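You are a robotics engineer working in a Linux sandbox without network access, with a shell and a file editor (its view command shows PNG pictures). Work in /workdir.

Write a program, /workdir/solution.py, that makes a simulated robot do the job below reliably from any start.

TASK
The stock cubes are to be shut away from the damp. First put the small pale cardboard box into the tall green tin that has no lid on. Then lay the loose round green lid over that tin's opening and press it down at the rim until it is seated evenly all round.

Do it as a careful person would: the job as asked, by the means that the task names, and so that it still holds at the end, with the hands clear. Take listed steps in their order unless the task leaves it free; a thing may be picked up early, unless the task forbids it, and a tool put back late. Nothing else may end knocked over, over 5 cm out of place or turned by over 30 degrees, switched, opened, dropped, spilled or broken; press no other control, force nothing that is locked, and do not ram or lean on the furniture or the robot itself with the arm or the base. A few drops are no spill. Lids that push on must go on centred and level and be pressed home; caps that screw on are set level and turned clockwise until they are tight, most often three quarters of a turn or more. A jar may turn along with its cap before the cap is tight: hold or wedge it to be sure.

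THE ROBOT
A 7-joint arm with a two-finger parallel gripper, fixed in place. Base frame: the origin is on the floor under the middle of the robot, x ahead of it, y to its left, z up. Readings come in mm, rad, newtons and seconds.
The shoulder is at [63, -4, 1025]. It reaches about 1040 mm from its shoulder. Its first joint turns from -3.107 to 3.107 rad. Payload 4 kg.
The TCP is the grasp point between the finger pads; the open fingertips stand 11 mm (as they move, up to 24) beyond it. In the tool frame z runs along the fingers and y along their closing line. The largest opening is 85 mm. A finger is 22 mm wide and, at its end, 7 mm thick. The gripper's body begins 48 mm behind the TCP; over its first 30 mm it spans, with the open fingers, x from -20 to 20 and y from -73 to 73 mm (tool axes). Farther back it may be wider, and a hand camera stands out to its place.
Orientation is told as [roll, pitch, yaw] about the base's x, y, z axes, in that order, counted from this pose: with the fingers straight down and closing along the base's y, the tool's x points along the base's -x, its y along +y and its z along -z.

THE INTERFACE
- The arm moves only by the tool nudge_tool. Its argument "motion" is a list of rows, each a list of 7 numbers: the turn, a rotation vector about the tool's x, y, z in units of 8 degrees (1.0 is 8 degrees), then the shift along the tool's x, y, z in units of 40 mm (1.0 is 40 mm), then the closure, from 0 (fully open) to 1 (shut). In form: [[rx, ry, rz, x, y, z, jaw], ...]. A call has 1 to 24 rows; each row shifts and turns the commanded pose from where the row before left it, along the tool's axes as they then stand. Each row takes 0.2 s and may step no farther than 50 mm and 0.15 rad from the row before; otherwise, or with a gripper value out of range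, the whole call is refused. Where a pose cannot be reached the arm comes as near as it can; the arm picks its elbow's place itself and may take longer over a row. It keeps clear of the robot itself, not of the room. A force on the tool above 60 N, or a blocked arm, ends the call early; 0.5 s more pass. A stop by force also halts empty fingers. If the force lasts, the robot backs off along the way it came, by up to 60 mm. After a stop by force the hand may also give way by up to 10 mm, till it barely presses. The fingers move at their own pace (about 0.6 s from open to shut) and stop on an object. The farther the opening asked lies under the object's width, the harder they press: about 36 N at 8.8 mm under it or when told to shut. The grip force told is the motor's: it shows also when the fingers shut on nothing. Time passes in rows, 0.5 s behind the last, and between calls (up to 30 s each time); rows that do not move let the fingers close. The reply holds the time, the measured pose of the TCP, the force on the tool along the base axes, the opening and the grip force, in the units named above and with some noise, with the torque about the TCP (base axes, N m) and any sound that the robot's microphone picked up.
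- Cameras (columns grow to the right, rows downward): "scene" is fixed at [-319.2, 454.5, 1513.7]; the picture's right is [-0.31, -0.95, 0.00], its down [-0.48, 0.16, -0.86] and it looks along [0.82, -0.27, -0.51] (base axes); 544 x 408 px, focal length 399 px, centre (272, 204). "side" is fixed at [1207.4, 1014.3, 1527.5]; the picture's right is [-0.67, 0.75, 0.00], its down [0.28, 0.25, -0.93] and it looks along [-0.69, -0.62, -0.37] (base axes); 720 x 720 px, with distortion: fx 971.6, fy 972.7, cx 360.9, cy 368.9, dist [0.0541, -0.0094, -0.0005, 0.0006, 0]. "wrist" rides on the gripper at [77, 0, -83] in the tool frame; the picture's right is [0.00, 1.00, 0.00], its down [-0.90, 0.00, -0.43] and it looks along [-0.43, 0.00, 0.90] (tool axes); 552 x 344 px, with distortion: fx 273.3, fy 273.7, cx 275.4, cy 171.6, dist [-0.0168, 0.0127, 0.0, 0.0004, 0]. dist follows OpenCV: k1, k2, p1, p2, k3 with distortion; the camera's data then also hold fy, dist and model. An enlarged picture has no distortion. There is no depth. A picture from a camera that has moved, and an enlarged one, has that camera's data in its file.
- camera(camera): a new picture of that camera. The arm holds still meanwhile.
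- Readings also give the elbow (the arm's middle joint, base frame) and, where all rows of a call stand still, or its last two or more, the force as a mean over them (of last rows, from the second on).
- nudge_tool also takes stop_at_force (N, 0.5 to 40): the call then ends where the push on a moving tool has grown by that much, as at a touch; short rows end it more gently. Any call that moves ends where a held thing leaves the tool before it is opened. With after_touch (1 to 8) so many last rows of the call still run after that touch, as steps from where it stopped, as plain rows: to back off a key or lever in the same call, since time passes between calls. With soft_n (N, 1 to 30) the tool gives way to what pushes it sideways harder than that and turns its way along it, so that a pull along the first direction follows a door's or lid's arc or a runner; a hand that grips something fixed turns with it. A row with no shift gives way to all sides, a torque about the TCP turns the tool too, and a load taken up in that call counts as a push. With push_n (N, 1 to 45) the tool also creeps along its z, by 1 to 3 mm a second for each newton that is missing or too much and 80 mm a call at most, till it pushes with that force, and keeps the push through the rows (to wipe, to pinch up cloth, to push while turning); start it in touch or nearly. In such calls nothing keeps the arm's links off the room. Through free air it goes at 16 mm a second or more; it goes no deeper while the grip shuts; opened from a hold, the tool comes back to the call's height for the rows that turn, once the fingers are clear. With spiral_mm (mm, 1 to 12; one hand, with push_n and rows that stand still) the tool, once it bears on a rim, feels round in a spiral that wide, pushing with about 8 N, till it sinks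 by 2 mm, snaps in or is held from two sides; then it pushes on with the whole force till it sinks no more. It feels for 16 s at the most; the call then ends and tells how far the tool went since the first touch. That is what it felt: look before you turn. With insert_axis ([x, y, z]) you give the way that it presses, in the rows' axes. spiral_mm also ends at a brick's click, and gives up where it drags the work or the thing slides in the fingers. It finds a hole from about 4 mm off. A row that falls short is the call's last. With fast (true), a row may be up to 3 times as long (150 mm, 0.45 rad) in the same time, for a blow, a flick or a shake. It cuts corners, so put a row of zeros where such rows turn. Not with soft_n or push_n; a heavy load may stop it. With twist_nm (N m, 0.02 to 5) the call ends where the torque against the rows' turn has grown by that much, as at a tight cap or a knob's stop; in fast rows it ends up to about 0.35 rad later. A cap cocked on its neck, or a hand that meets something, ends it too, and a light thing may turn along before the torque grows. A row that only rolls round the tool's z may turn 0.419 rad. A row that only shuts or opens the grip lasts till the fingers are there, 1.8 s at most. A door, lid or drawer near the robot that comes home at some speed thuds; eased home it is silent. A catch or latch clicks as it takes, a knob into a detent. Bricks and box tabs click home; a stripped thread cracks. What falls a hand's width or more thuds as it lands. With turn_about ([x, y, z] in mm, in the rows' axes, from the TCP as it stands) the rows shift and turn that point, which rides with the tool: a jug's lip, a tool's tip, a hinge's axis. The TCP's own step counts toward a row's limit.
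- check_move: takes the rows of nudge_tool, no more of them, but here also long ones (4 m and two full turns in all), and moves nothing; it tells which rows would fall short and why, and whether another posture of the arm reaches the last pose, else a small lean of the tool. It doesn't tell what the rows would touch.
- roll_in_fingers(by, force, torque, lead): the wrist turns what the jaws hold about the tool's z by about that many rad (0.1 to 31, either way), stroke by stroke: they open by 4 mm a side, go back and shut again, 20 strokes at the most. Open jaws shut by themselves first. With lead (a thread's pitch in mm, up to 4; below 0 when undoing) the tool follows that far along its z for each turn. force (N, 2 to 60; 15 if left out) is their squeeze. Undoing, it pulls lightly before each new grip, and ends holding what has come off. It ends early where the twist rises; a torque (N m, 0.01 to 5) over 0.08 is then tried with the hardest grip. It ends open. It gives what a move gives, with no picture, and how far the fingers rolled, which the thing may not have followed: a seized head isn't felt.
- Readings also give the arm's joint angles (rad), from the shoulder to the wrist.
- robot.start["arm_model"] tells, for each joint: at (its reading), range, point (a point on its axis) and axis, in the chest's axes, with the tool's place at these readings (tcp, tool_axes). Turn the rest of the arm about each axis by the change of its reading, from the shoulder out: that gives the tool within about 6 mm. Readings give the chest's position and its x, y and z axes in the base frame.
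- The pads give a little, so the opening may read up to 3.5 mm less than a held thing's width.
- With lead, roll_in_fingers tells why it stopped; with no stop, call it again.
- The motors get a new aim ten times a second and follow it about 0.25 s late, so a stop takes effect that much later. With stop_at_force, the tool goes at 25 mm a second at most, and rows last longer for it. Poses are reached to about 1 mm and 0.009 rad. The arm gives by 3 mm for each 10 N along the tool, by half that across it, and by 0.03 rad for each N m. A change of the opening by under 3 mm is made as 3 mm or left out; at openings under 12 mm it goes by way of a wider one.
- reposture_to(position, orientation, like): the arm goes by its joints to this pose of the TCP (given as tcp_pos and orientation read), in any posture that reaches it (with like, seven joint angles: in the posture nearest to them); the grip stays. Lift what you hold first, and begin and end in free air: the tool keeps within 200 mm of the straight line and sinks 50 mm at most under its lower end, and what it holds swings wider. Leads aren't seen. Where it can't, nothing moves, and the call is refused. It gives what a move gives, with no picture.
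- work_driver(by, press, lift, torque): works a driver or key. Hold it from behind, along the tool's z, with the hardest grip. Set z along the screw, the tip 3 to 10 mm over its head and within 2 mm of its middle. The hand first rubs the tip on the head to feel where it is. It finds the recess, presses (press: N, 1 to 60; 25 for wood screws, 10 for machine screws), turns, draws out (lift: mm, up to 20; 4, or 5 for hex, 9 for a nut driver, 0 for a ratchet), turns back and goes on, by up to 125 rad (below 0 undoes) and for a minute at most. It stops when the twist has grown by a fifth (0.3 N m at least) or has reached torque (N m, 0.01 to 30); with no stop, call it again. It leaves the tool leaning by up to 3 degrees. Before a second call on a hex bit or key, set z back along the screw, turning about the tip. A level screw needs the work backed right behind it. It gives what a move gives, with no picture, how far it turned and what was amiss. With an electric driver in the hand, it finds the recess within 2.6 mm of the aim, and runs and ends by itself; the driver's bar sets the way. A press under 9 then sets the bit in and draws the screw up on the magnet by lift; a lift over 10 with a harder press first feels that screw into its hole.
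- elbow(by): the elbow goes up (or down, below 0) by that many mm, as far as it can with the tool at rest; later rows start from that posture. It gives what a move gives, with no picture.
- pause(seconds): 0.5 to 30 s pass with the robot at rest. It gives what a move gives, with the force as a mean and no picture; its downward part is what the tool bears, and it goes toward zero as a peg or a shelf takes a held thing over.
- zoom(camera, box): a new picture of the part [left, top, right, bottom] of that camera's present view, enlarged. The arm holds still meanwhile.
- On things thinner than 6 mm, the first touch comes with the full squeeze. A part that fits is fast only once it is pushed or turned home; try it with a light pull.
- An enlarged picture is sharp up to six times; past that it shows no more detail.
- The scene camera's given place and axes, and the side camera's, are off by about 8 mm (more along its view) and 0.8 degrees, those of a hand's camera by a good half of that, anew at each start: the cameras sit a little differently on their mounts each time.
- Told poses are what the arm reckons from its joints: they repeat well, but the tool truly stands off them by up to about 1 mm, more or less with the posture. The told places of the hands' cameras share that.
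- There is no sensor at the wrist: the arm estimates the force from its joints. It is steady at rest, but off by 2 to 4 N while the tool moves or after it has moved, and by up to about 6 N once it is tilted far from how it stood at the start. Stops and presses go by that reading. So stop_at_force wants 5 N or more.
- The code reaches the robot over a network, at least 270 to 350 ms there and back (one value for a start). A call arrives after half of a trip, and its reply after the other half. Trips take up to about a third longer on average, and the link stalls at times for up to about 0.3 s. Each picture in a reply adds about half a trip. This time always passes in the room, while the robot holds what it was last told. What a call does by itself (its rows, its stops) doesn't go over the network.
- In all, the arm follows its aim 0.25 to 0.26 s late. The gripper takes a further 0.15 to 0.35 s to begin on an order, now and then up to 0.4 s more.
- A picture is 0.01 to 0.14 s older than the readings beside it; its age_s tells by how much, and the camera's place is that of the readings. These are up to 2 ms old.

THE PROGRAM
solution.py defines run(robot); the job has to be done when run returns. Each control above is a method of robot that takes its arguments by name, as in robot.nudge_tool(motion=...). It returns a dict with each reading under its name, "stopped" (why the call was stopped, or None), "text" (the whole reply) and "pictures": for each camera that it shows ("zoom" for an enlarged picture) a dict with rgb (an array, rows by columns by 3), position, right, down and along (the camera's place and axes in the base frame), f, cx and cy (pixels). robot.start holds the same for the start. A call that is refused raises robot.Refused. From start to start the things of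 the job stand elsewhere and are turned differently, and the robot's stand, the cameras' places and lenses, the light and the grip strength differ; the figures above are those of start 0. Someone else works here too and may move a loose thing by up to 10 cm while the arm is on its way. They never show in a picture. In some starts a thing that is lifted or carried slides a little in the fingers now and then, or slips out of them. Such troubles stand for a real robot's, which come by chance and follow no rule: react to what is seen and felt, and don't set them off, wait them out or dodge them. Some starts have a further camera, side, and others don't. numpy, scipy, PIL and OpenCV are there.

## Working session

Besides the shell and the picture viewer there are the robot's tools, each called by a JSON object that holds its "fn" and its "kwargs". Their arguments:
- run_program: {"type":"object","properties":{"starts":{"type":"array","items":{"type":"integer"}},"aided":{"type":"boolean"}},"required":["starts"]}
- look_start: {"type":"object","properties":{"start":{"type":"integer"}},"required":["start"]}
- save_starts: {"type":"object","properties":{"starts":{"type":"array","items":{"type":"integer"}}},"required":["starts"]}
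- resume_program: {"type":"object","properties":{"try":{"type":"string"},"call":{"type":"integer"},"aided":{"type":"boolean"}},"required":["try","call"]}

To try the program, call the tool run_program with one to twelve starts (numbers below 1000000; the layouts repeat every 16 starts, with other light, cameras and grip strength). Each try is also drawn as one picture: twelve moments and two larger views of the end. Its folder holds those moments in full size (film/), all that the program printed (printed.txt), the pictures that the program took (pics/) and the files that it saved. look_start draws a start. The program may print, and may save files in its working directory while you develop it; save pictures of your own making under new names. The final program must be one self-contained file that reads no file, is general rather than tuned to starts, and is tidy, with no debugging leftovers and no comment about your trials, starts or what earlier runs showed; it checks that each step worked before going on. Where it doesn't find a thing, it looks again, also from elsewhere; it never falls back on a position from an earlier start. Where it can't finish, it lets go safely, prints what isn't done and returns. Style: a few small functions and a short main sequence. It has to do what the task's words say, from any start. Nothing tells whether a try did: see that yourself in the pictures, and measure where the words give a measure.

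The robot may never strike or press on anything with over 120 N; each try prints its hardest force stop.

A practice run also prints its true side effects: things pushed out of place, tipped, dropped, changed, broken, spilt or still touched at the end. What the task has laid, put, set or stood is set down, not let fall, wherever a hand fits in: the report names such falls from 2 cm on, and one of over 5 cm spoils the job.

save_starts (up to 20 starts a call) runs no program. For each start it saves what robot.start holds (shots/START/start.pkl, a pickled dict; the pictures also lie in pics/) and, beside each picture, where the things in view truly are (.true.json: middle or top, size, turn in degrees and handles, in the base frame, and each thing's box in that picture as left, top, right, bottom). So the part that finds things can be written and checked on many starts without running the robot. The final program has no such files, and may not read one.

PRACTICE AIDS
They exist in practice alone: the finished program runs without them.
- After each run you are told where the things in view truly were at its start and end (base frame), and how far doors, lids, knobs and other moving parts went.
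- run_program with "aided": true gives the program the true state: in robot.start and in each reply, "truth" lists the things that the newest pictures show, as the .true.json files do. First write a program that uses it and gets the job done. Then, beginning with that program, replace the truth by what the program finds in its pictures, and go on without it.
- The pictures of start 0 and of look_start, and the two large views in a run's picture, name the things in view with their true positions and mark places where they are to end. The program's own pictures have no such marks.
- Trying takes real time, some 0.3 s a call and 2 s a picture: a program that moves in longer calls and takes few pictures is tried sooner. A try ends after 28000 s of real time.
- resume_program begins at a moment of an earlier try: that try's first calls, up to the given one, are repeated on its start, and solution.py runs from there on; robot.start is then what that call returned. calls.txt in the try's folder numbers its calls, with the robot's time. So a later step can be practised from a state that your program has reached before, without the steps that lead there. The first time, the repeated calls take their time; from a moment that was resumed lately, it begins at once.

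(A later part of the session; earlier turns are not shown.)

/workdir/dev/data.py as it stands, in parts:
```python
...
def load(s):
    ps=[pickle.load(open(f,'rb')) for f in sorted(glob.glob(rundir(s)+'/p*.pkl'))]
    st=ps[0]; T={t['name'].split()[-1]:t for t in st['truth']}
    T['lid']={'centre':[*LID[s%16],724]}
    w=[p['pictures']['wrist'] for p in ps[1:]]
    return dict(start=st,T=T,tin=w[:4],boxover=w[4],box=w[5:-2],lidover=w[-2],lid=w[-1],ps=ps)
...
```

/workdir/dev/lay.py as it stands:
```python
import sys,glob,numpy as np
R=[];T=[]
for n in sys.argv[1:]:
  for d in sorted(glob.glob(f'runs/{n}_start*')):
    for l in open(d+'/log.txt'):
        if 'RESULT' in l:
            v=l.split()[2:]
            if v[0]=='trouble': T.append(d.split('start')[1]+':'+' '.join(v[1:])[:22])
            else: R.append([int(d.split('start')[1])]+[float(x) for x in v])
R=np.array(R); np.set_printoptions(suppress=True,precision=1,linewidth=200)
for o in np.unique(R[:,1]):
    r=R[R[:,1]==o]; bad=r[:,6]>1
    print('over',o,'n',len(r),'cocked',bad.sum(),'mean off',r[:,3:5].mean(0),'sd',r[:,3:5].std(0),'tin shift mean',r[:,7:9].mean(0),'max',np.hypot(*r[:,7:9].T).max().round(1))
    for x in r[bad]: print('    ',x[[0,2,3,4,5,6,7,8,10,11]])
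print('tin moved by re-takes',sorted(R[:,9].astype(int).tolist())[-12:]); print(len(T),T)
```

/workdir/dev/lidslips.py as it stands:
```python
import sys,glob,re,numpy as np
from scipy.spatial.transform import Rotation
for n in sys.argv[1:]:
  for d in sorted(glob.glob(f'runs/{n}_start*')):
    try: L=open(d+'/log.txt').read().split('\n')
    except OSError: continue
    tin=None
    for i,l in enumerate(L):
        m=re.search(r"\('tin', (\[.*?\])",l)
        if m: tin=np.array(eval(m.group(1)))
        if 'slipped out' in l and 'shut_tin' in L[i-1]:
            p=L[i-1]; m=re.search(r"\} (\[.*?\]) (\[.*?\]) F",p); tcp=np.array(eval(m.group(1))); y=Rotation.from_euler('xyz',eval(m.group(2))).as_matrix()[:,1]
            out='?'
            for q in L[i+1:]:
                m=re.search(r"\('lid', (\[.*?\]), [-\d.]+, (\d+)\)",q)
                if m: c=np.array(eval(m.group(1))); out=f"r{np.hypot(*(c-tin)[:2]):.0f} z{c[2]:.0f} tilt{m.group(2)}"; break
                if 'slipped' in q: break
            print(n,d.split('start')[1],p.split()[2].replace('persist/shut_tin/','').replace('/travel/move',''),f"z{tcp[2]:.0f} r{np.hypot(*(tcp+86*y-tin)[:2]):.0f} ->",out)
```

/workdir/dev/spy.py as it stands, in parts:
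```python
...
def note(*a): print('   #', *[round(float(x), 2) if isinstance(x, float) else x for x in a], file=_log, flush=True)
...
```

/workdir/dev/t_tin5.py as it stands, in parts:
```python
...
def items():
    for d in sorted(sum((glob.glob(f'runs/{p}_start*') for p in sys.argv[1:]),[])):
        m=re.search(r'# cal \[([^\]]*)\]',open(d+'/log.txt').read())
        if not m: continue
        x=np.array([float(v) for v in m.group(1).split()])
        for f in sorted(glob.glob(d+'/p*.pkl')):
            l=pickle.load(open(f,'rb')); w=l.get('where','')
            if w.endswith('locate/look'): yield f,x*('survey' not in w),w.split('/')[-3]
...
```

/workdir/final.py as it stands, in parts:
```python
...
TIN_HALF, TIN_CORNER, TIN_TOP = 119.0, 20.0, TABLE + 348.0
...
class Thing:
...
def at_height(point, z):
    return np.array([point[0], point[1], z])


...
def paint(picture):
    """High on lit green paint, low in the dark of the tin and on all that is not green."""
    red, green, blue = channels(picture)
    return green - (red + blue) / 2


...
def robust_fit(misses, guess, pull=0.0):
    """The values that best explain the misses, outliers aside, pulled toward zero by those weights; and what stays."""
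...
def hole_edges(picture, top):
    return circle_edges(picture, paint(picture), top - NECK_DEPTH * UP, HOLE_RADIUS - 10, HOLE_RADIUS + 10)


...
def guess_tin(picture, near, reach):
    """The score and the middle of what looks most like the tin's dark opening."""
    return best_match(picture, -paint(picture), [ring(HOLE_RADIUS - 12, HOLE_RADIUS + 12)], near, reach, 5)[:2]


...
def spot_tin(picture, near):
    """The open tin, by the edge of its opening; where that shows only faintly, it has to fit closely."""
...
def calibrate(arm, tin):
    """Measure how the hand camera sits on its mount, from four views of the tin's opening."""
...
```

```bash
cd /workdir; cp final_v2.py solution.py; python3 dev/lay.py 106; python3 dev/lidslips.py 106; grep HOLE runs/106_*/log.txt | awk '{print $1,$4,$5,$6,$7,$8,$9}' | sed 's/runs.106_start//; s/.log.txt//' | column -c 200
```

```text
over 0.04 n 31 cocked 2 mean off [-0.2 -0.4] sd [1.2 1.3] tin shift mean [ 0.  -0.1] max 1.4
     [ 84.   37.   -5.6  -3.7 175.    6.    0.9  -0.5   5.6  11.2]
     [ 98.   42.    0.8  -6.4 175.    4.    0.   -1.4   9.    8.9]
tin moved by re-takes [3, 4, 4, 5, 5, 5, 6, 6, 7, 7, 8, 10]
14 ['2113:the load slipped out o', '2113:the load slipped out o', '2113:the load slipped out o', '2119:the load slipped out o', '2119:the load slipped out o', '2121:the load slipped out o', '2121:the load slipped out o', '2121:the load slipped out o', '2121:the fingers did not co', '84:the load slipped out o', '84:the load slipped out o', '90:the load slipped out o', '98:the load slipped out o', '98:the load slipped out o']
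106 2113 take_lid/move z820 r353 -> r370 z724 tilt0
106 2113 take_lid z1118 r5 -> r8 z1069 tilt3
106 2113 take_lid/move z1224 r5 -> r13 z1070 tilt11
106 2119 put_on/move z1131 r9 -> r13 z1070 tilt9
106 2119 take_lid z1117 r3 -> ?
106 2121 bring_over/move z1006 r281 -> r437 z724 tilt0
106 2121 take_lid/move z823 r434 -> r441 z724 tilt0
106 2121 bring_over/move z1222 r1 -> r28 z1072 tilt0
106 84 take_lid/move z821 r323 -> r342 z724 tilt0
106 84 put_on/move z1107 r3 -> r2 z1070 tilt1
106 90 take_lid/move z1223 r3 -> r7 z1083 tilt80
106 98 bring_over/move z992 r280 -> r429 z724 tilt0
106 98 put_on/move z1130 r4 -> ?bash: column: command not found
```

```bash
cd /workdir; grep HOLE runs/106_*/log.txt | awk '{print $1,$4,$5,$6,$7,$8,$9}' | sed 's/runs.106_start//; s/.log.txt//' | paste - - - ; grep -n -B12 "did not co" runs/106_start2121/log.txt | cut -c1-220
```

```text
2111: 0.14 7 71 71 True 4	2111: 0.17 5 68 68 True 7	2111: 0.17 11 71 71 True 1
2111: 0.15 5 66 67 True 0	2111: 0.19 7 70 70 True 1	2111: 0.16 7 69 70 True 0
2113: 0.07 0 68 68 True 3	2113: 0.09 11 66 72 True 20	2113: 0.13 11 71 74 True 8
2116: 0.09 5 71 71 True 9	2116: 0.11 7 69 69 True 2	2116: 0.09 5 70 70 True 3
2116: 0.11 10 72 72 True 3	2116: 0.08 7 68 69 True 3	2116: 0.1 7 69 70 True 2
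2119: 0.11 7 75 75 True 2	2119: 0.13 14 78 78 True 1	2119: 0.1 7 67 67 True 2
2119: 0.1 11 75 75 True 7	2119: 0.11 7 75 77 True 11	2121: 0.12 5 69 70 True 5
2121: 0.13 5 74 74 True 4	84: 0.07 0 66 67 True 12	84: 0.08 10 69 71 True 5
84: 0.07 5 66 66 True 5	84: 0.12 18 57 86 True 45	84: 0.12 5 74 74 True 11
90: 0.05 7 61 69 True 12	90: 0.1 14 70 78 True 4	98: 0.12 11 59 85 True 44
98: 0.1 0 71 71 True 8	98: 0.06 7 66 67 True 2	98: 0.03 0 64 66 True 4
98: 0.08 11 70 72 True 1		
175-168 361.8 persist/shut_tin/lid_on/look_down/grip nudge {'motion': 5} [478.5, 327.4, 1221.6] [0.093, 0.073, -1.566] F [-2.0, -0.9, 0.8] gap 85.1 0.1 J [0.6, 0.6, -0.3, 0.6, 0.2, 1.9, 0.8]  
176-169 363.8 persist/shut_tin/lid_on/look_down/aim/travel/move nudge {'motion': 6} [538.8, 302.1, 1234.8] [0.209, -0.002, -0.993] F [-0.3, -1.9, -2.3] gap 85.1 0.0 J [0.5, 0.6, -0.3, 0.4, 0.2, 1.9, 1.5]  
177-170 persist/shut_tin/lid_on/look_down/look camera {'camera': 'wrist'}  [('box', [556.0, 331.0, 736.0], -27.0, 90), ('tin', [562.0, 323.0, 894.0], -54.0, 0), ('lid', [592.0, 323.0, 1072.0], -135.0, 0)]
178-171 370.3 persist/shut_tin/take_lid/hover/travel/move nudge {'motion': 24} [605.4, 284.0, 1203.5] [-0.22, 0.14, 2.637] F [-1.6, -2.7, -0.3] gap 85.1 0.1 J [0.5, 0.7, 0.0, 0.4, -0.0, 1.8, -1.0]  
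179-172 374.7 persist/shut_tin/take_lid/hover/travel/move nudge {'motion': 17} [652.4, 266.2, 1181.6] [-0.11, -0.29, 0.801] F [0.0, -0.8, 1.2] gap 85.1 0.1 J [0.5, 0.7, 0.3, 0.5, -0.2, 1.7, -2.7]  
180-173 377.3 persist/shut_tin/take_lid/pinch/grip nudge {'motion': 5} [652.6, 266.1, 1181.5] [-0.108, -0.29, 0.799] F [-0.9, -0.8, 1.6] gap 27.9 0.1 J [0.5, 0.7, 0.3, 0.5, -0.2, 1.7, -2.7]  
181-174 378.7 persist/shut_tin/take_lid/pinch/move nudge {'motion': 2} [651.5, 267.0, 1112.2] [-0.061, -0.15, 0.789] F [-0.5, -0.7, -2.1] gap 27.9 0.1 J [0.5, 0.8, 0.3, 0.5, -0.2, 1.7, -2.7]  
182-175 382.4 persist/shut_tin/take_lid/pinch/touch nudge {'motion': 14, 'stop_at_force': 6} [652.1, 267.4, 1095.3] [-0.061, -0.154, 0.789] F [1.1, -0.4, 3.7] gap 27.6 0.2 J [0.5, 0.8, 0.3, 0.6, -0.2, 1.7, -2.7]  
183-176 384.6 persist/shut_tin/take_lid/pinch/take/grip nudge {'motion': 5} [651.7, 268.1, 1095.6] [-0.058, -0.157, 0.787] F [0.5, 0.4, 4.5] gap 9.7 32.4 J [0.5, 0.8, 0.3, 0.6, -0.2, 1.6, -2.7]  
184-177 387.5 persist/shut_tin/take_lid/pinch/grip nudge {'motion': 5} [651.6, 267.9, 1095.7] [-0.054, -0.157, 0.785] F [-0.1, -0.5, 0.2] gap 28.3 0.1 J [0.5, 0.8, 0.3, 0.6, -0.2, 1.6, -2.7]  
185-178 389.0 persist/shut_tin/take_lid/pinch/move nudge {'motion': 3} [665.4, 284.2, 1109.4] [-0.098, -0.185, 1.063] F [-0.8, -1.4, -1.5] gap 28.3 0.0 J [0.5, 0.8, 0.2, 0.4, -0.2, 1.7, -2.5]  
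186-179 392.7 persist/shut_tin/take_lid/pinch/touch nudge {'motion': 12, 'stop_at_force': 6} [665.2, 283.9, 1096.0] [-0.096, -0.187, 1.061] F [-0.2, -2.2, 0.0] gap 28.3 0.2 J [0.5, 0.8, 0.2, 0.5, -0.2, 1.6, -2.5] stopped
187:   # RESULT trouble the fingers did not come down astride the lid's rim
```

```bash
cd /workdir; cat dev/res2.py; sed -n '165,172p' runs/106_start2121/calls.txt | cut -c1-160
```

```text
# usage: res2.py x y  -> solution.py that resumes with the tin near x y
import sys
s=open('final.py').read()+f'''
def survey(arm, tin):
    tin.top = np.array([{sys.argv[1]}, {sys.argv[2]}, TIN_TOP])
    arm.grip(85)
    locate(arm, tin, -1.0)
    calibrate(arm, tin)
_lg = let_go
def let_go(arm):
    import sys; note("TROUBLE", sys.exc_info()[1]); _lg(arm)
'''+open('dev/spy.py').read()
open('solution.py','w').write(s)
165 355.0 s nudge_tool
166 356.6 s nudge_tool
167 358.9 s nudge_tool
168 361.8 s nudge_tool
169 363.8 s nudge_tool
170 364.3 s camera
171 370.3 s nudge_tool
172 374.7 s nudge_tool
```

```bash
cd /workdir; cat > dev/res3.py <<'E'
# usage: res3.py runfolder x y yaw -> solution.py that resumes at shut_tin with the mount measured in that try
import sys,glob,pickle,numpy as np
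sys.path.insert(0,'.')
import final as F
pics=[];tin=None
for f in sorted(glob.glob(sys.argv[1]+'/p*.pkl')):
    d=pickle.load(open(f,'rb'))
    if 'calibrate' in d.get('where',''): pics.append(d['pictures']['wrist']); tin=d
t=[x for x in tin['truth'] if x['name'].endswith('tin')][0]
class A:
    def aim(s,*a): pass
    def look(s): return pics.pop(0)
a=A(); T=F.Thing(F.at_height(np.array(t['centre'],float),F.TIN_TOP)); F.calibrate(a,T); print(a.mount,T.top)
s=open('final.py').read()+f'''
def survey(arm, tin):
    tin.top = np.array([{sys.argv[2]}, {sys.argv[3]}, TIN_TOP]); tin.yaw = np.radians({sys.argv[4]})
    arm.mount = np.array({a.mount.tolist()})
def stow_box(arm, tin): pass
_lg = let_go
def let_go(arm):
    import sys; note("TROUBLE", sys.exc_info()[1]); _lg(arm)
'''+open('dev/spy.py').read()
open('solution.py','w').write(s)
E
python3 dev/res3.py runs/106_start2121 562 323 -54
```

```text
[-2.17064151e+00  9.09428415e-01 -3.36468452e+00  5.42750638e-03
  1.95957523e-03 -5.52799708e-04] [ 565.09636387  329.99693495 1068.        ]
```

{"fn": "resume_program", "kwargs": {"try": "106_start2121", "call": 169, "aided": true}}

```text
start 2121: the program ran to its end; ended at 615 s after 109 calls; force stops 0; side effects: none; picture: runs/107_start2121/film.png
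truly, at the start (base frame, mm): stock cube box middle [798.0, 116.0, 756.0], turned -28.0 degrees; stained cracker tin middle [566.0, 330.0, 895.0], turned -54.0 degrees
truly, at the end (base frame, mm): stock cube box middle [556.0, 331.0, 736.0], turned -27.0 degrees; stained cracker tin middle [562.0, 323.0, 894.0], turned -54.0 degrees; stained tin lid middle [562.0, 323.0, 1066.0], turned -163.0 degrees
truly, parts that move: dial turns from 0 (shut) to 355 (open) degrees: 0 at the start, 0 to 0 on the way, 0 at the end; kitchen scale tare button slides from 0 (shut) to 2 (open) mm: -0 at the start, -0 to -0 on the way, -0 at the end
The box is in the tin, and the lid is seated all round.
```

```bash
cd /workdir; grep -n TROUBLE runs/107_start2121/log.txt; cp final.py solution.py; cp final.py final_v3.py; awk 'length>120{print FILENAME": "FNR}' solution.py; python3 -m pyflakes solution.py 2>&1 | head; python3 -c "import ast;ast.parse(open('solution.py').read());print('ok')"; grep -n "open(\|truth\|pickle\|note(" solution.py
```

```text
20:   # TROUBLE the load slipped out of the fingers
python3.13: No module named pyflakes
ok
```

{"fn": "run_program", "kwargs": {"starts": [3123,3124,3125,3126,3127,3128,3129,3130,3131,3132,3133,3134]}}

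```text
start 3123: the program ran to its end; ended at 269 s after 126 calls; force stops 0; side effects: none; picture: runs/108_start3123/film.png
truly, at the start (base frame, mm): stock cube box middle [598.0, 64.0, 756.0], turned 178.0 degrees; stained cracker tin middle [453.0, 247.0, 894.0], turned 165.0 degrees
truly, at the end (base frame, mm): stock cube box middle [493.0, 225.0, 760.0], turned 146.0 degrees; stained cracker tin middle [454.0, 247.0, 894.0], turned 165.0 degrees; stained tin lid middle [454.0, 248.0, 1066.0], turned -132.0 degrees
truly, parts that move: dial turns from 0 (shut) to 355 (open) degrees: 0 at the start, 0 to 0 on the way, 0 at the end
The box is in the tin, and the lid is seated all round.

start 3124: the program ran to its end; ended at 284 s after 127 calls; force stops 0; side effects: none; picture: runs/108_start3124/film.png
truly, at the start (base frame, mm): stock cube box middle [712.0, 149.0, 756.0], turned -12.0 degrees; stained cracker tin middle [480.0, 231.0, 894.0], turned -132.0 degrees
truly, at the end (base frame, mm): stock cube box middle [487.0, 228.0, 760.0], turned -35.0 degrees; stained cracker tin middle [480.0, 231.0, 894.0], turned -132.0 degrees; stained tin lid middle [480.0, 232.0, 1066.0], turned -137.0 degrees
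truly, parts that move: dial turns from 0 (shut) to 355 (open) degrees: 0 at the start, 0 to 0 on the way, 0 at the end
The box is in the tin, and the lid is seated all round.

start 3125: the program ran to its end; ended at 282 s after 132 calls; force stops 0; side effects: none; picture: runs/108_start3125/film.png
truly, at the start (base frame, mm): stock cube box middle [583.0, 63.0, 756.0], turned -57.0 degrees; stained cracker tin middle [467.0, 281.0, 894.0], turned -56.0 degrees
truly, at the end (base frame, mm): stock cube box middle [463.0, 282.0, 760.0], turned -31.0 degrees; stained cracker tin middle [468.0, 281.0, 894.0], turned -56.0 degrees; stained tin lid middle [468.0, 281.0, 1066.0], turned -130.0 degrees
truly, parts that move: dial turns from 0 (shut) to 355 (open) degrees: 0 at the start, 0 to 0 on the way, 0 at the end
The box is in the tin, and the lid is seated all round.

start 3126: the program ran to its end; ended at 310 s after 144 calls; force stops 0; side effects: none; picture: runs/108_start3126/film.png
truly, at the start (base frame, mm): stock cube box middle [570.0, 115.0, 756.0], turned 32.0 degrees; stained cracker tin middle [426.0, 328.0, 894.0], turned 153.0 degrees
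truly, at the end (base frame, mm): stock cube box middle [455.0, 313.0, 760.0], turned -14.0 degrees; stained cracker tin middle [426.0, 328.0, 894.0], turned 153.0 degrees; stained tin lid middle [426.0, 329.0, 1066.0], turned -123.0 degrees
truly, parts that move: dial turns from 0 (shut) to 355 (open) degrees: 0 at the start, 0 to 0 on the way, 0 at the end
The box is in the tin, and the lid is seated all round.

start 3127: the program ran to its end; ended at 275 s after 130 calls; force stops 0; side effects: none; picture: runs/108_start3127/film.png
truly, at the start (base frame, mm): stock cube box middle [683.0, 219.0, 756.0], turned -29.0 degrees; stained cracker tin middle [364.0, 371.0, 894.0], turned -146.0 degrees
truly, at the end (base frame, mm): stock cube box middle [362.0, 371.0, 760.0], turned -17.0 degrees; stained cracker tin middle [364.0, 371.0, 894.0], turned -146.0 degrees; stained tin lid middle [364.0, 372.0, 1066.0], turned -114.0 degrees
truly, parts that move: dial turns from 0 (shut) to 355 (open) degrees: 0 at the start, 0 to 0 on the way, 0 at the end
The box is in the tin, and the lid is seated all round.

start 3128: the program ran to its end; ended at 510 s after 236 calls; force stops 0; side effects: none; picture: runs/108_start3128/film.png
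truly, at the start (base frame, mm): stock cube box middle [687.0, 169.0, 756.0], turned -117.0 degrees; stained cracker tin middle [507.0, 330.0, 894.0], turned -22.0 degrees
truly, at the end (base frame, mm): stock cube box middle [473.0, 334.0, 760.0], turned 152.0 degrees; stained cracker tin middle [493.0, 326.0, 894.0], turned -22.0 degrees; stained tin lid middle [494.0, 326.0, 1066.0], turned -68.0 degrees
truly, parts that move: dial turns from 0 (shut) to 355 (open) degrees: 0 at the start, 0 to 0 on the way, 0 at the end
The box is in the tin, and the lid is seated all round.

start 3129: the program ran to its end; ended at 286 s after 132 calls; force stops 0; side effects: none; picture: runs/108_start3129/film.png
truly, at the start (base frame, mm): stock cube box middle [798.0, 116.0, 756.0], turned -28.0 degrees; stained cracker tin middle [566.0, 330.0, 895.0], turned -54.0 degrees
truly, at the end (base frame, mm): stock cube box middle [564.0, 334.0, 761.0], turned -30.0 degrees; stained cracker tin middle [566.0, 330.0, 895.0], turned -54.0 degrees; stained tin lid middle [563.0, 329.0, 1068.0], turned -133.0 degrees
truly, parts that move: dial turns from 0 (shut) to 355 (open) degrees: 0 at the start, 0 to 0 on the way, 0 at the end; kitchen scale tare button slides from 0 (shut) to 2 (open) mm: -0 at the start, -0 to -0 on the way, -0 at the end
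The box is in the tin, and the lid is seated all round.

start 3130: the program ran to its end; ended at 379 s after 186 calls; force stops 0; side effects: none; picture: runs/108_start3130/film.png
truly, at the start (base frame, mm): stock cube box middle [710.0, 215.0, 758.0], turned -75.0 degrees; stained cracker tin middle [432.0, 276.0, 894.0], turned 46.0 degrees
truly, at the end (base frame, mm): stock cube box middle [428.0, 278.0, 760.0], turned -25.0 degrees; stained cracker tin middle [432.0, 277.0, 894.0], turned 46.0 degrees; stained tin lid middle [432.0, 277.0, 1066.0], turned -129.0 degrees
truly, parts that move: dial turns from 0 (shut) to 355 (open) degrees: 0 at the start, 0 to 0 on the way, 0 at the end
The box is in the tin, and the lid is seated all round.

start 3131: the program ran to its end; ended at 270 s after 128 calls; force stops 0; side effects: none; picture: runs/108_start3131/film.png
truly, at the start (base frame, mm): stock cube box middle [716.0, 1.0, 756.0], turned -83.0 degrees; stained cracker tin middle [595.0, 293.0, 895.0], turned -60.0 degrees
truly, at the end (base frame, mm): stock cube box middle [580.0, 275.0, 737.0], turned -60.0 degrees; stained cracker tin middle [594.0, 293.0, 895.0], turned -60.0 degrees; stained tin lid middle [592.0, 293.0, 1068.0], turned -136.0 degrees
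truly, parts that move: dial turns from 0 (shut) to 355 (open) degrees: 0 at the start, 0 to 0 on the way, 0 at the end
The box is in the tin, and the lid is seated all round.

start 3132: the program ran to its end; ended at 271 s after 129 calls; force stops 0; side effects: none; picture: runs/108_start3132/film.png
truly, at the start (base frame, mm): stock cube box middle [631.0, 129.0, 756.0], turned 152.0 degrees; stained cracker tin middle [462.0, 310.0, 894.0], turned 86.0 degrees
truly, at the end (base frame, mm): stock cube box middle [481.0, 301.0, 760.0], turned 155.0 degrees; stained cracker tin middle [462.0, 311.0, 894.0], turned 86.0 degrees; stained tin lid middle [462.0, 311.0, 1066.0], turned -127.0 degrees
truly, parts that move: dial turns from 0 (shut) to 355 (open) degrees: 0 at the start, 0 to 0 on the way, 0 at the end
The box is in the tin, and the lid is seated all round.

start 3133: the program ran to its end; ended at 282 s after 131 calls; force stops 0; side effects: none; picture: runs/108_start3133/film.png
truly, at the start (base frame, mm): stock cube box middle [587.0, 24.0, 756.0], turned -62.0 degrees; stained cracker tin middle [507.0, 244.0, 894.0], turned -54.0 degrees
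truly, at the end (base frame, mm): stock cube box middle [502.0, 245.0, 760.0], turned -36.0 degrees; stained cracker tin middle [507.0, 244.0, 894.0], turned -54.0 degrees; stained tin lid middle [508.0, 244.0, 1066.0], turned -137.0 degrees
truly, parts that move: dial turns from 0 (shut) to 355 (open) degrees: 0 at the start, 0 to 0 on the way, 0 at the end
The box is in the tin, and the lid is seated all round.

start 3134: the program ran to its end; ended at 329 s after 147 calls; force stops 0; side effects: none; picture: runs/108_start3134/film.png
truly, at the start (base frame, mm): stock cube box middle [760.0, 213.0, 756.0], turned -159.0 degrees; stained cracker tin middle [418.0, 346.0, 894.0], turned 83.0 degrees
truly, at the end (base frame, mm): stock cube box middle [407.0, 352.0, 736.0], turned 152.0 degrees; stained cracker tin middle [418.0, 346.0, 894.0], turned 83.0 degrees; stained tin lid middle [418.0, 346.0, 1066.0], turned -121.0 degrees
truly, parts that move: dial turns from 0 (shut) to 355 (open) degrees: 0 at the start, 0 to 0 on the way, 0 at the end
The box is in the tin, and the lid is seated all round.
```

View /workdir/runs/108_start3129/film.png

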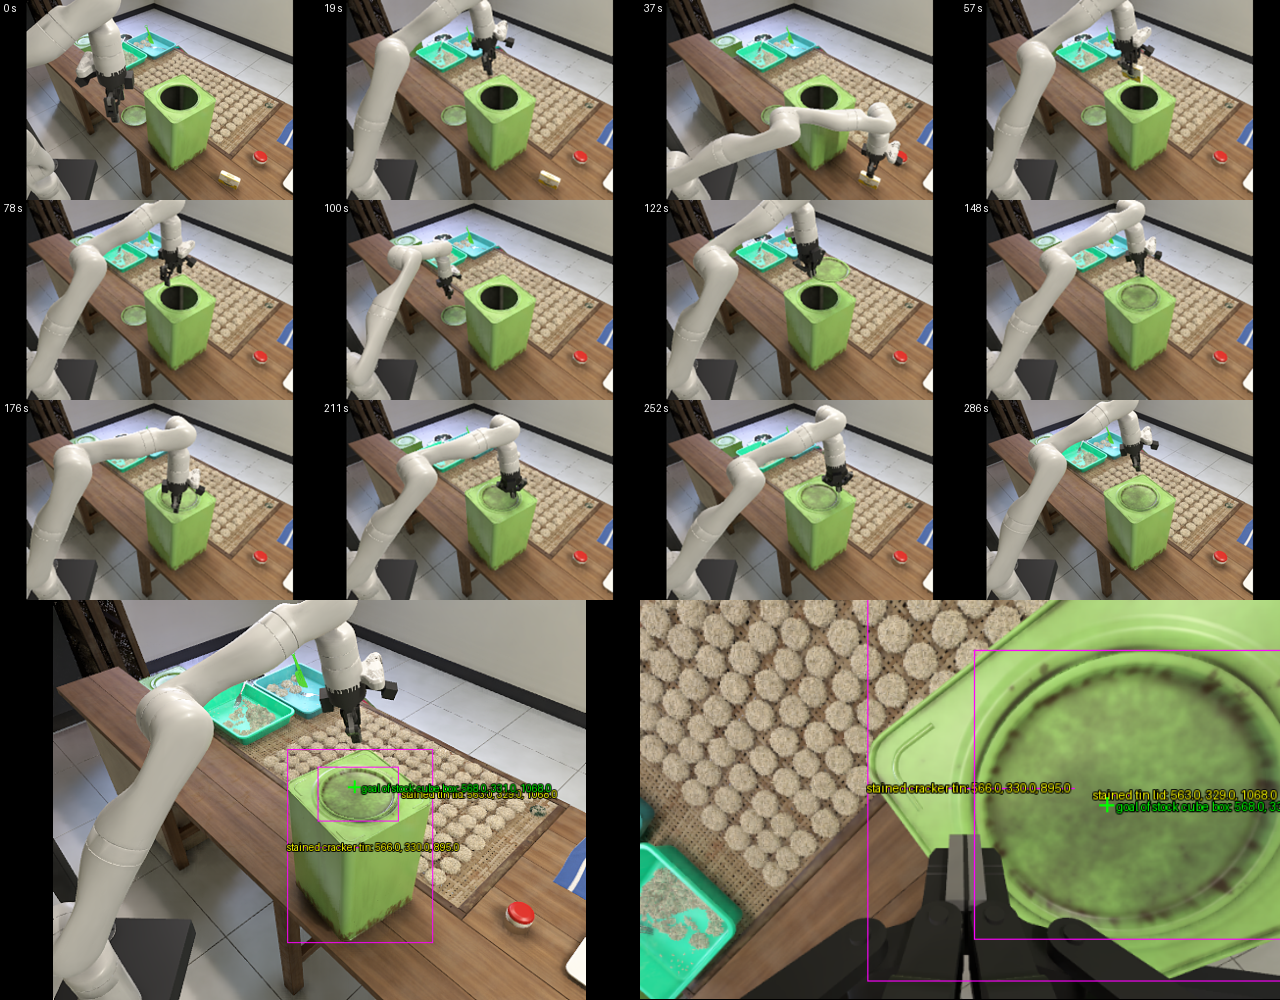

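View /workdir/runs/108_start3128/film.png

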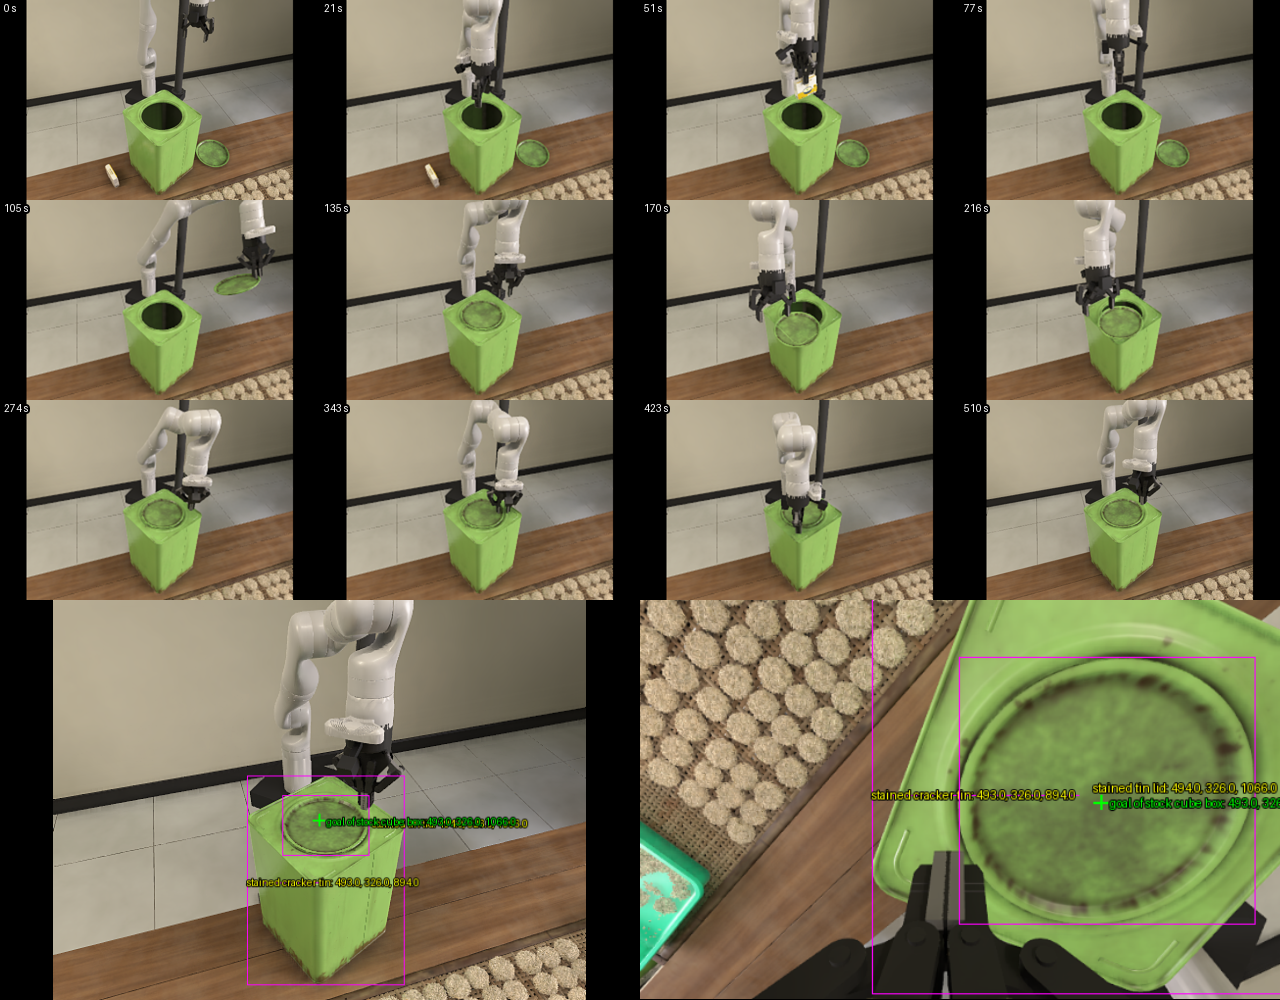

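```bash
cd /workdir; ls runs/108_start3128 runs/108_start3128/pics runs/108_start3130/pics runs/108_start3134/pics runs/108_start3126/pics runs/108_start3123/pics; head -5 runs/108_start3128/calls.txt; cat runs/108_start3128/printed.txt
```

```text
runs/108_start3123/pics:
000_scene.json
000_scene.png
000_side.json
000_side.png
000_wrist.json
000_wrist.png
004_wrist.json
004_wrist.png
006_wrist.json
006_wrist.png
009_wrist.json
009_wrist.png
013_wrist.json
013_wrist.png
017_wrist.json
017_wrist.png
021_wrist.json
021_wrist.png
025_wrist.json
025_wrist.png
034_wrist.json
034_wrist.png
046_wrist.json
046_wrist.png
052_wrist.json
052_wrist.png
055_wrist.json
055_wrist.png
059_wrist.json
059_wrist.png
072_wrist.json
072_wrist.png
073_wrist.json
073_wrist.png
084_wrist.json
084_wrist.png

runs/108_start3126/pics:
000_scene.json
000_scene.png
000_side.json
000_side.png
000_wrist.json
000_wrist.png
003_wrist.json
003_wrist.png
006_wrist.json
006_wrist.png
008_wrist.json
008_wrist.png
012_wrist.json
012_wrist.png
016_wrist.json
016_wrist.png
021_wrist.json
021_wrist.png
025_wrist.json
025_wrist.png
035_wrist.json
035_wrist.png
046_wrist.json
046_wrist.png
052_wrist.json
052_wrist.png
055_wrist.json
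055_wrist.png
059_wrist.json
059_wrist.png
075_wrist.json
075_wrist.png
077_wrist.json
077_wrist.png
081_wrist.json
081_wrist.png
094_wrist.json
094_wrist.png
095_wrist.json
095_wrist.png
106_wrist.json
106_wrist.png

runs/108_start3128:
calls.txt
film
film.png
pics
printed.txt
solution.py

runs/108_start3128/pics:
000_scene.json
000_scene.png
000_side.json
000_side.png
000_wrist.json
000_wrist.png
003_wrist.json
003_wrist.png
006_wrist.json
006_wrist.png
008_wrist.json
008_wrist.png
011_wrist.json
011_wrist.png
015_wrist.json
015_wrist.png
019_wrist.json
019_wrist.png
022_wrist.json
022_wrist.png
026_wrist.json
026_wrist.png
036_wrist.json
036_wrist.png
048_wrist.json
048_wrist.png
054_wrist.json
054_wrist.png
056_wrist.json
056_wrist.png
060_wrist.json
060_wrist.png
074_wrist.json
074_wrist.png
075_wrist.json
075_wrist.png
086_wrist.json
086_wrist.png
103_wrist.json
103_wrist.png
122_wrist.json
122_wrist.png
140_wrist.json
140_wrist.png
141_wrist.json
141_wrist.png
151_wrist.json
151_wrist.png
198_wrist.json
198_wrist.png
199_wrist.json
199_wrist.png
209_wrist.json
209_wrist.png

runs/108_start3130/pics:
000_scene.json
000_scene.png
000_side.json
000_side.png
000_wrist.json
000_wrist.png
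003_wrist.json
003_wrist.png
004_scene.json
004_scene.png
006_wrist.json
006_wrist.png
008_wrist.json
008_wrist.png
010_wrist.json
010_wrist.png
013_wrist.json
013_wrist.png
016_wrist.json
016_wrist.png
018_wrist.json
018_wrist.png
022_wrist.json
022_wrist.png
026_wrist.json
026_wrist.png
043_wrist.json
043_wrist.png
049_wrist.json
049_wrist.png
050_scene.json
050_scene.png
052_wrist.json
052_wrist.png
054_wrist.json
054_wrist.png
056_wrist.json
056_wrist.png
059_wrist.json
059_wrist.png
061_wrist.json
061_wrist.png
064_wrist.json
064_wrist.png
066_wrist.json
066_wrist.png
070_wrist.json
070_wrist.png
074_wrist.json
074_wrist.png
078_wrist.json
078_wrist.png
084_wrist.json
084_wrist.png
093_wrist.json
093_wrist.png
104_wrist.json
104_wrist.png
110_wrist.json
110_wrist.png
113_wrist.json
113_wrist.png
117_wrist.json
117_wrist.png
130_wrist.json
130_wrist.png
131_wrist.json
131_wrist.png
147_wrist.json
147_wrist.png

runs/108_start3134/pics:
000_scene.json
000_scene.png
000_side.json
000_side.png
000_wrist.json
000_wrist.png
004_wrist.json
004_wrist.png
006_wrist.json
006_wrist.png
009_wrist.json
009_wrist.png
013_wrist.json
013_wrist.png
017_wrist.json
017_wrist.png
022_wrist.json
022_wrist.png
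026_wrist.json
026_wrist.png
040_wrist.json
040_wrist.png
044_wrist.json
044_wrist.png
056_wrist.json
056_wrist.png
071_wrist.json
071_wrist.png
076_wrist.json
076_wrist.png
078_wrist.json
078_wrist.png
082_wrist.json
082_wrist.png
094_wrist.json
094_wrist.png
096_wrist.json
096_wrist.png
106_wrist.json
106_wrist.png
1 2.6 s reposture_to
2 4.2 s nudge_tool
3 4.5 s camera
4 5.8 s nudge_tool
5 6.1 s camera
The box is in the tin, and the lid is seated all round.
```

```bash
cd /workdir; python3 - <<'E'
from PIL import Image,ImageDraw
def sheet(d,ns,out):
    import glob
    fs=[glob.glob(f'{d}/pics/{n:03d}_*.png')[0] for n in ns]
    W,H=414,258; im=Image.new('RGB',(W*4,H*((len(fs)+3)//4)))
    for i,f in enumerate(fs):
        t=Image.open(f).convert('RGB').resize((W,H)); ImageDraw.Draw(t).text((4,4),f.split('/')[-1],fill=(255,0,255)); im.paste(t,(i%4*W,i//4*H))
    im.save(out)
sheet('runs/108_start3130',[3,4,6,8,26,43,49,50,52,54,56,59,61,64,66,70,74,78,84,93],'m.png')
sheet('runs/108_start3128',[74,86,103,122,140,151,198,209],'m2.png')
E
```

```text
(no output)
```

View /workdir/m.png

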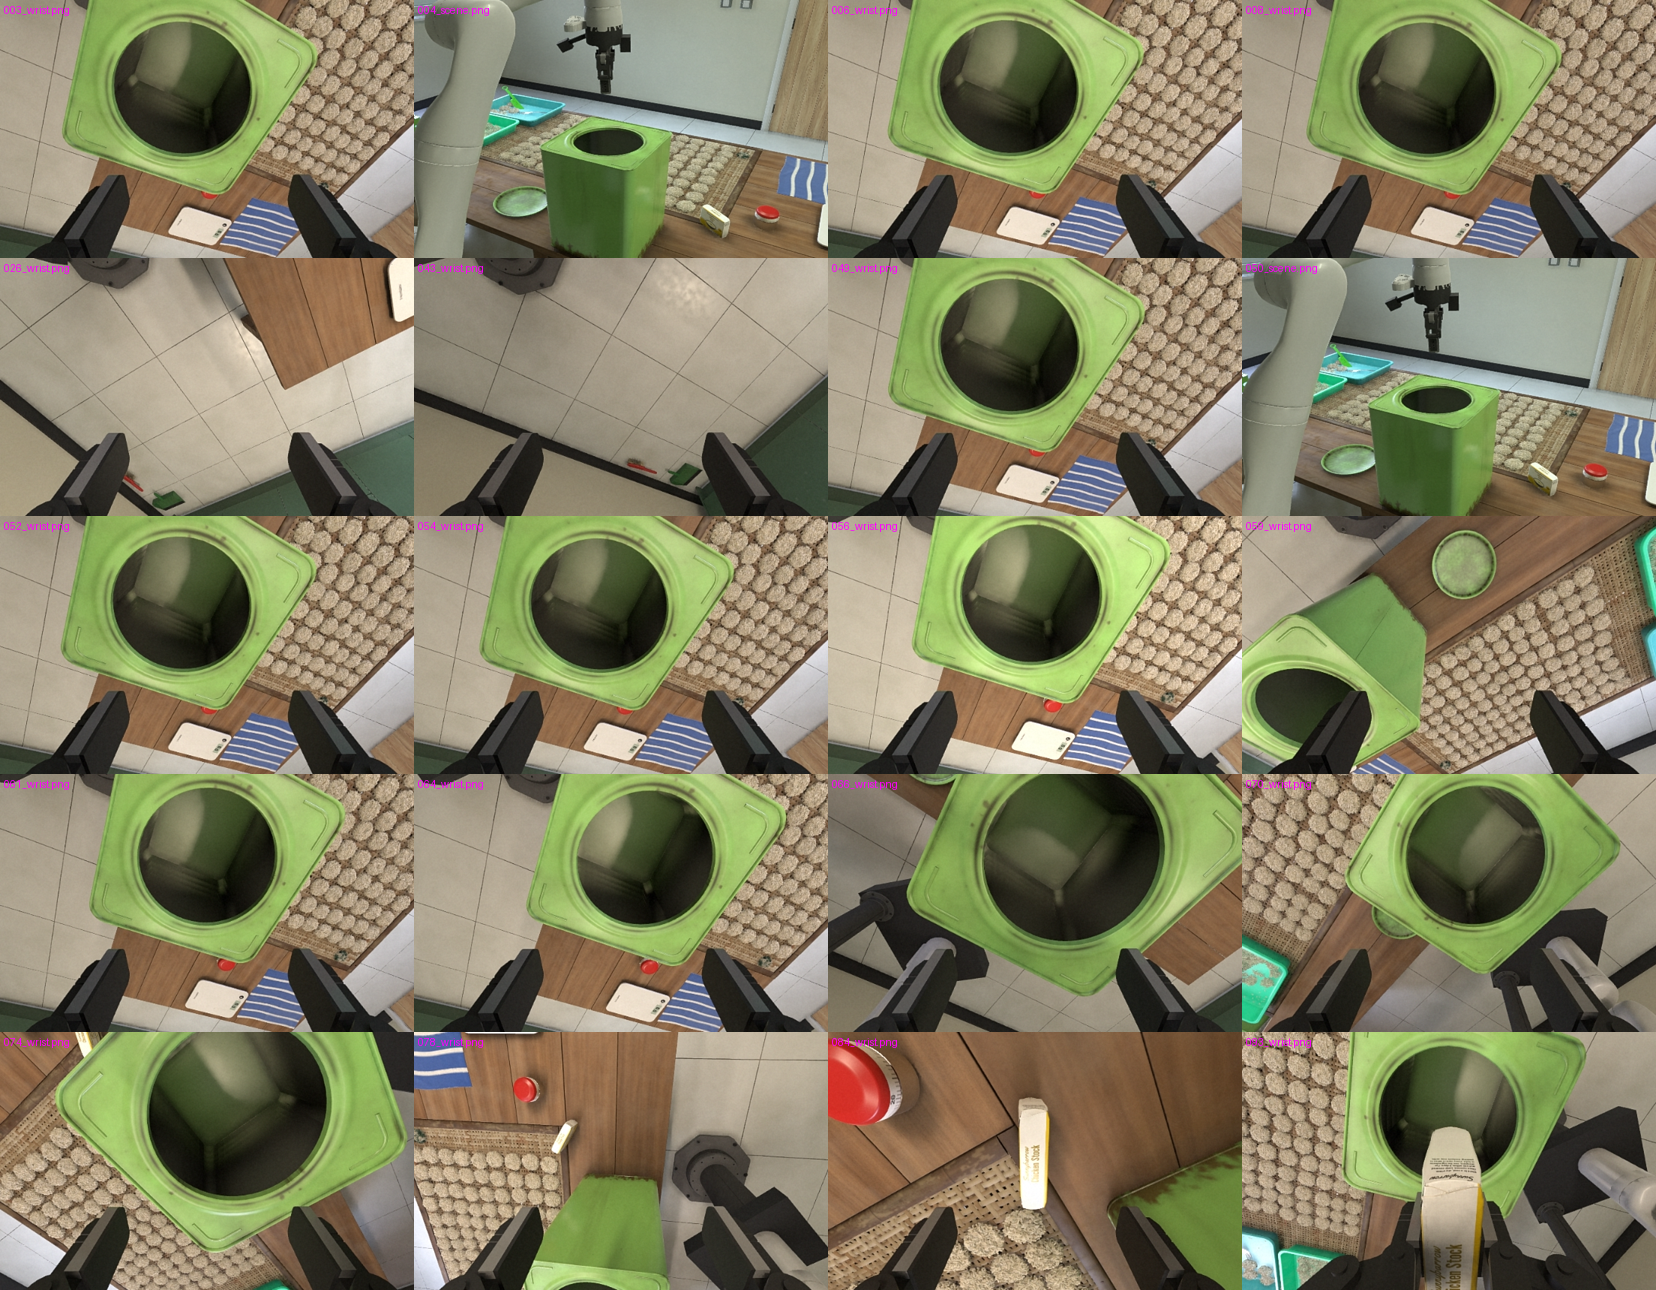

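View /workdir/m2.png

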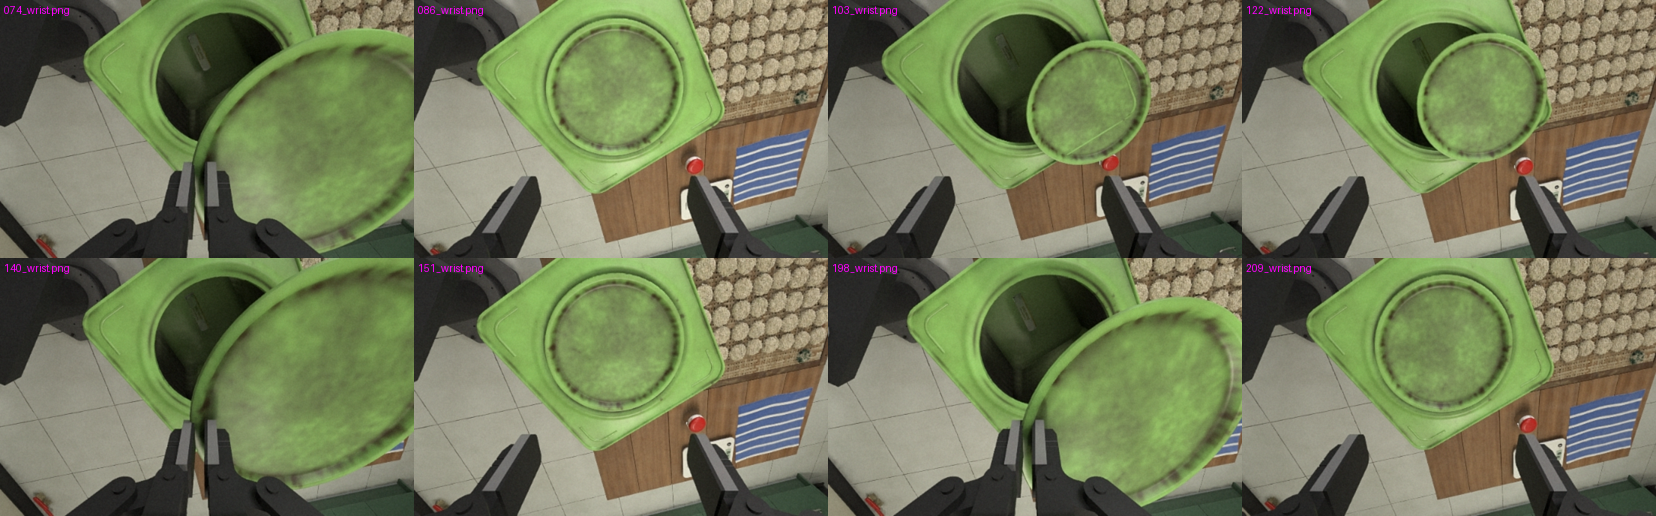

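```bash
cd /workdir; cat runs/108_start3130/pics/003_wrist.json; cat > dev/loadpic.py <<'E'
import json,numpy as np
from PIL import Image
def load(f):
    j=json.load(open(f[:-4]+'.json')); p={k:(np.array(v,float) if isinstance(v,list) else v) for k,v in j.items()}
    p['rgb']=np.array(Image.open(f).convert('RGB')); return p
E
python3 - <<'E'
import sys,glob,numpy as np
sys.path[:0]=['/workdir','/workdir/dev']
import final as F
from loadpic import load
from functools import partial
near=np.array([432,276,F.TIN_TOP])
for n in (3,6,8,10,13,16,49,52,54,56,61,64,93):
    p=load(f'/workdir/runs/108_start3130/pics/{n:03d}_wrist.png')
    score,top=F.guess_tin(p,near,30)
    s=F.hole_edges(p,top)
    xy,m=F.robust_fit(partial(F.hole_misses,p,s),top[:2])
    print(n,round(score,2),top[:2]-near[:2],len(m),(m<1).sum(),(m<2).sum(),(m<5).sum(),(xy-near[:2]).round(1),F.spot_tin(p,near) is not None)
E
```

```text
{"position": [357.2, 314.7, 1307.8], "right": [0.3074, 0.95, 0.0553], "down": [0.8356, -0.2973, 0.462], "along": [0.4553, -0.0958, -0.8852], "f": 273.3, "cx": 275.4, "cy": 171.6, "fy": 273.7, "dist": [-0.0168, 0.0127, 0.0, 0.0004, 0], "model": "radial", "age_s": 0.033}3 0.41 [0. 5.] 120 29 39 68 [-2.4  0.8] False
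6 0.43 [0. 5.] 120 26 45 71 [3.8 2.2] False
8 0.41 [0. 5.] 120 29 38 71 [-2.6  0.4] False
10 0.41 [0. 5.] 120 35 41 65 [-2.5  1.7] False
13 0.31 [10.  0.] 68 26 36 55 [ 5.9 -4. ] True
16 0.37 [0. 5.] 120 34 44 67 [-2.7  1.5] False
49 0.43 [0. 5.] 120 31 37 70 [-2.3  0.6] False
52 0.42 [0. 5.] 120 29 39 68 [-2.6  0.7] False
54 0.42 [0. 5.] 120 32 41 68 [-1.9  0.9] False
56 0.43 [ 5. -5.] 118 32 43 64 [ 3.  -4.7] False
61 0.38 [0. 5.] 120 34 43 66 [-2.3  1.9] False
64 0.4 [0. 5.] 120 36 45 72 [-2.2  2.8] True
93 0.31 [5. 5.] 101 36 49 67 [4.2 2.6] True
```

```bash
cd /workdir; python3 - <<'E'
import sys,glob,numpy as np,cv2
sys.path[:0]=['/workdir','/workdir/dev']
import final as F
from loadpic import load
from PIL import Image
near=np.array([432,276,F.TIN_TOP])
out=[]
for f,nr in (('runs/108_start3130/pics/003_wrist.png',near),('runs/108_start3123/pics/004_wrist.png',np.array([453,247,F.TIN_TOP]))):
    p=load(f)
    score,top=F.guess_tin(p,nr,30)
    s=F.hole_edges(p,top)
    im=F.paint(p); g=np.clip(im*200+50,0,255).astype('uint8'); g=np.dstack([g]*3)
    a=cv2.resize(p['rgb'],None,fx=3,fy=3,interpolation=cv2.INTER_CUBIC); b=cv2.resize(g,None,fx=3,fy=3,interpolation=cv2.INTER_CUBIC)
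    for x,y,z in s:
        u,v=int((p['cx']+p['f']*x/z+.5)*3),int((p['cy']+p['f']*y/z+.5)*3)
        cv2.circle(b,(u,v),2,(255,0,0),-1)
    out.append(np.hstack([a[20:720,380:1100],b[20:720,380:1100]]))
Image.fromarray(np.vstack(out)).save('m.png')
E
```

```text
(no output)
```

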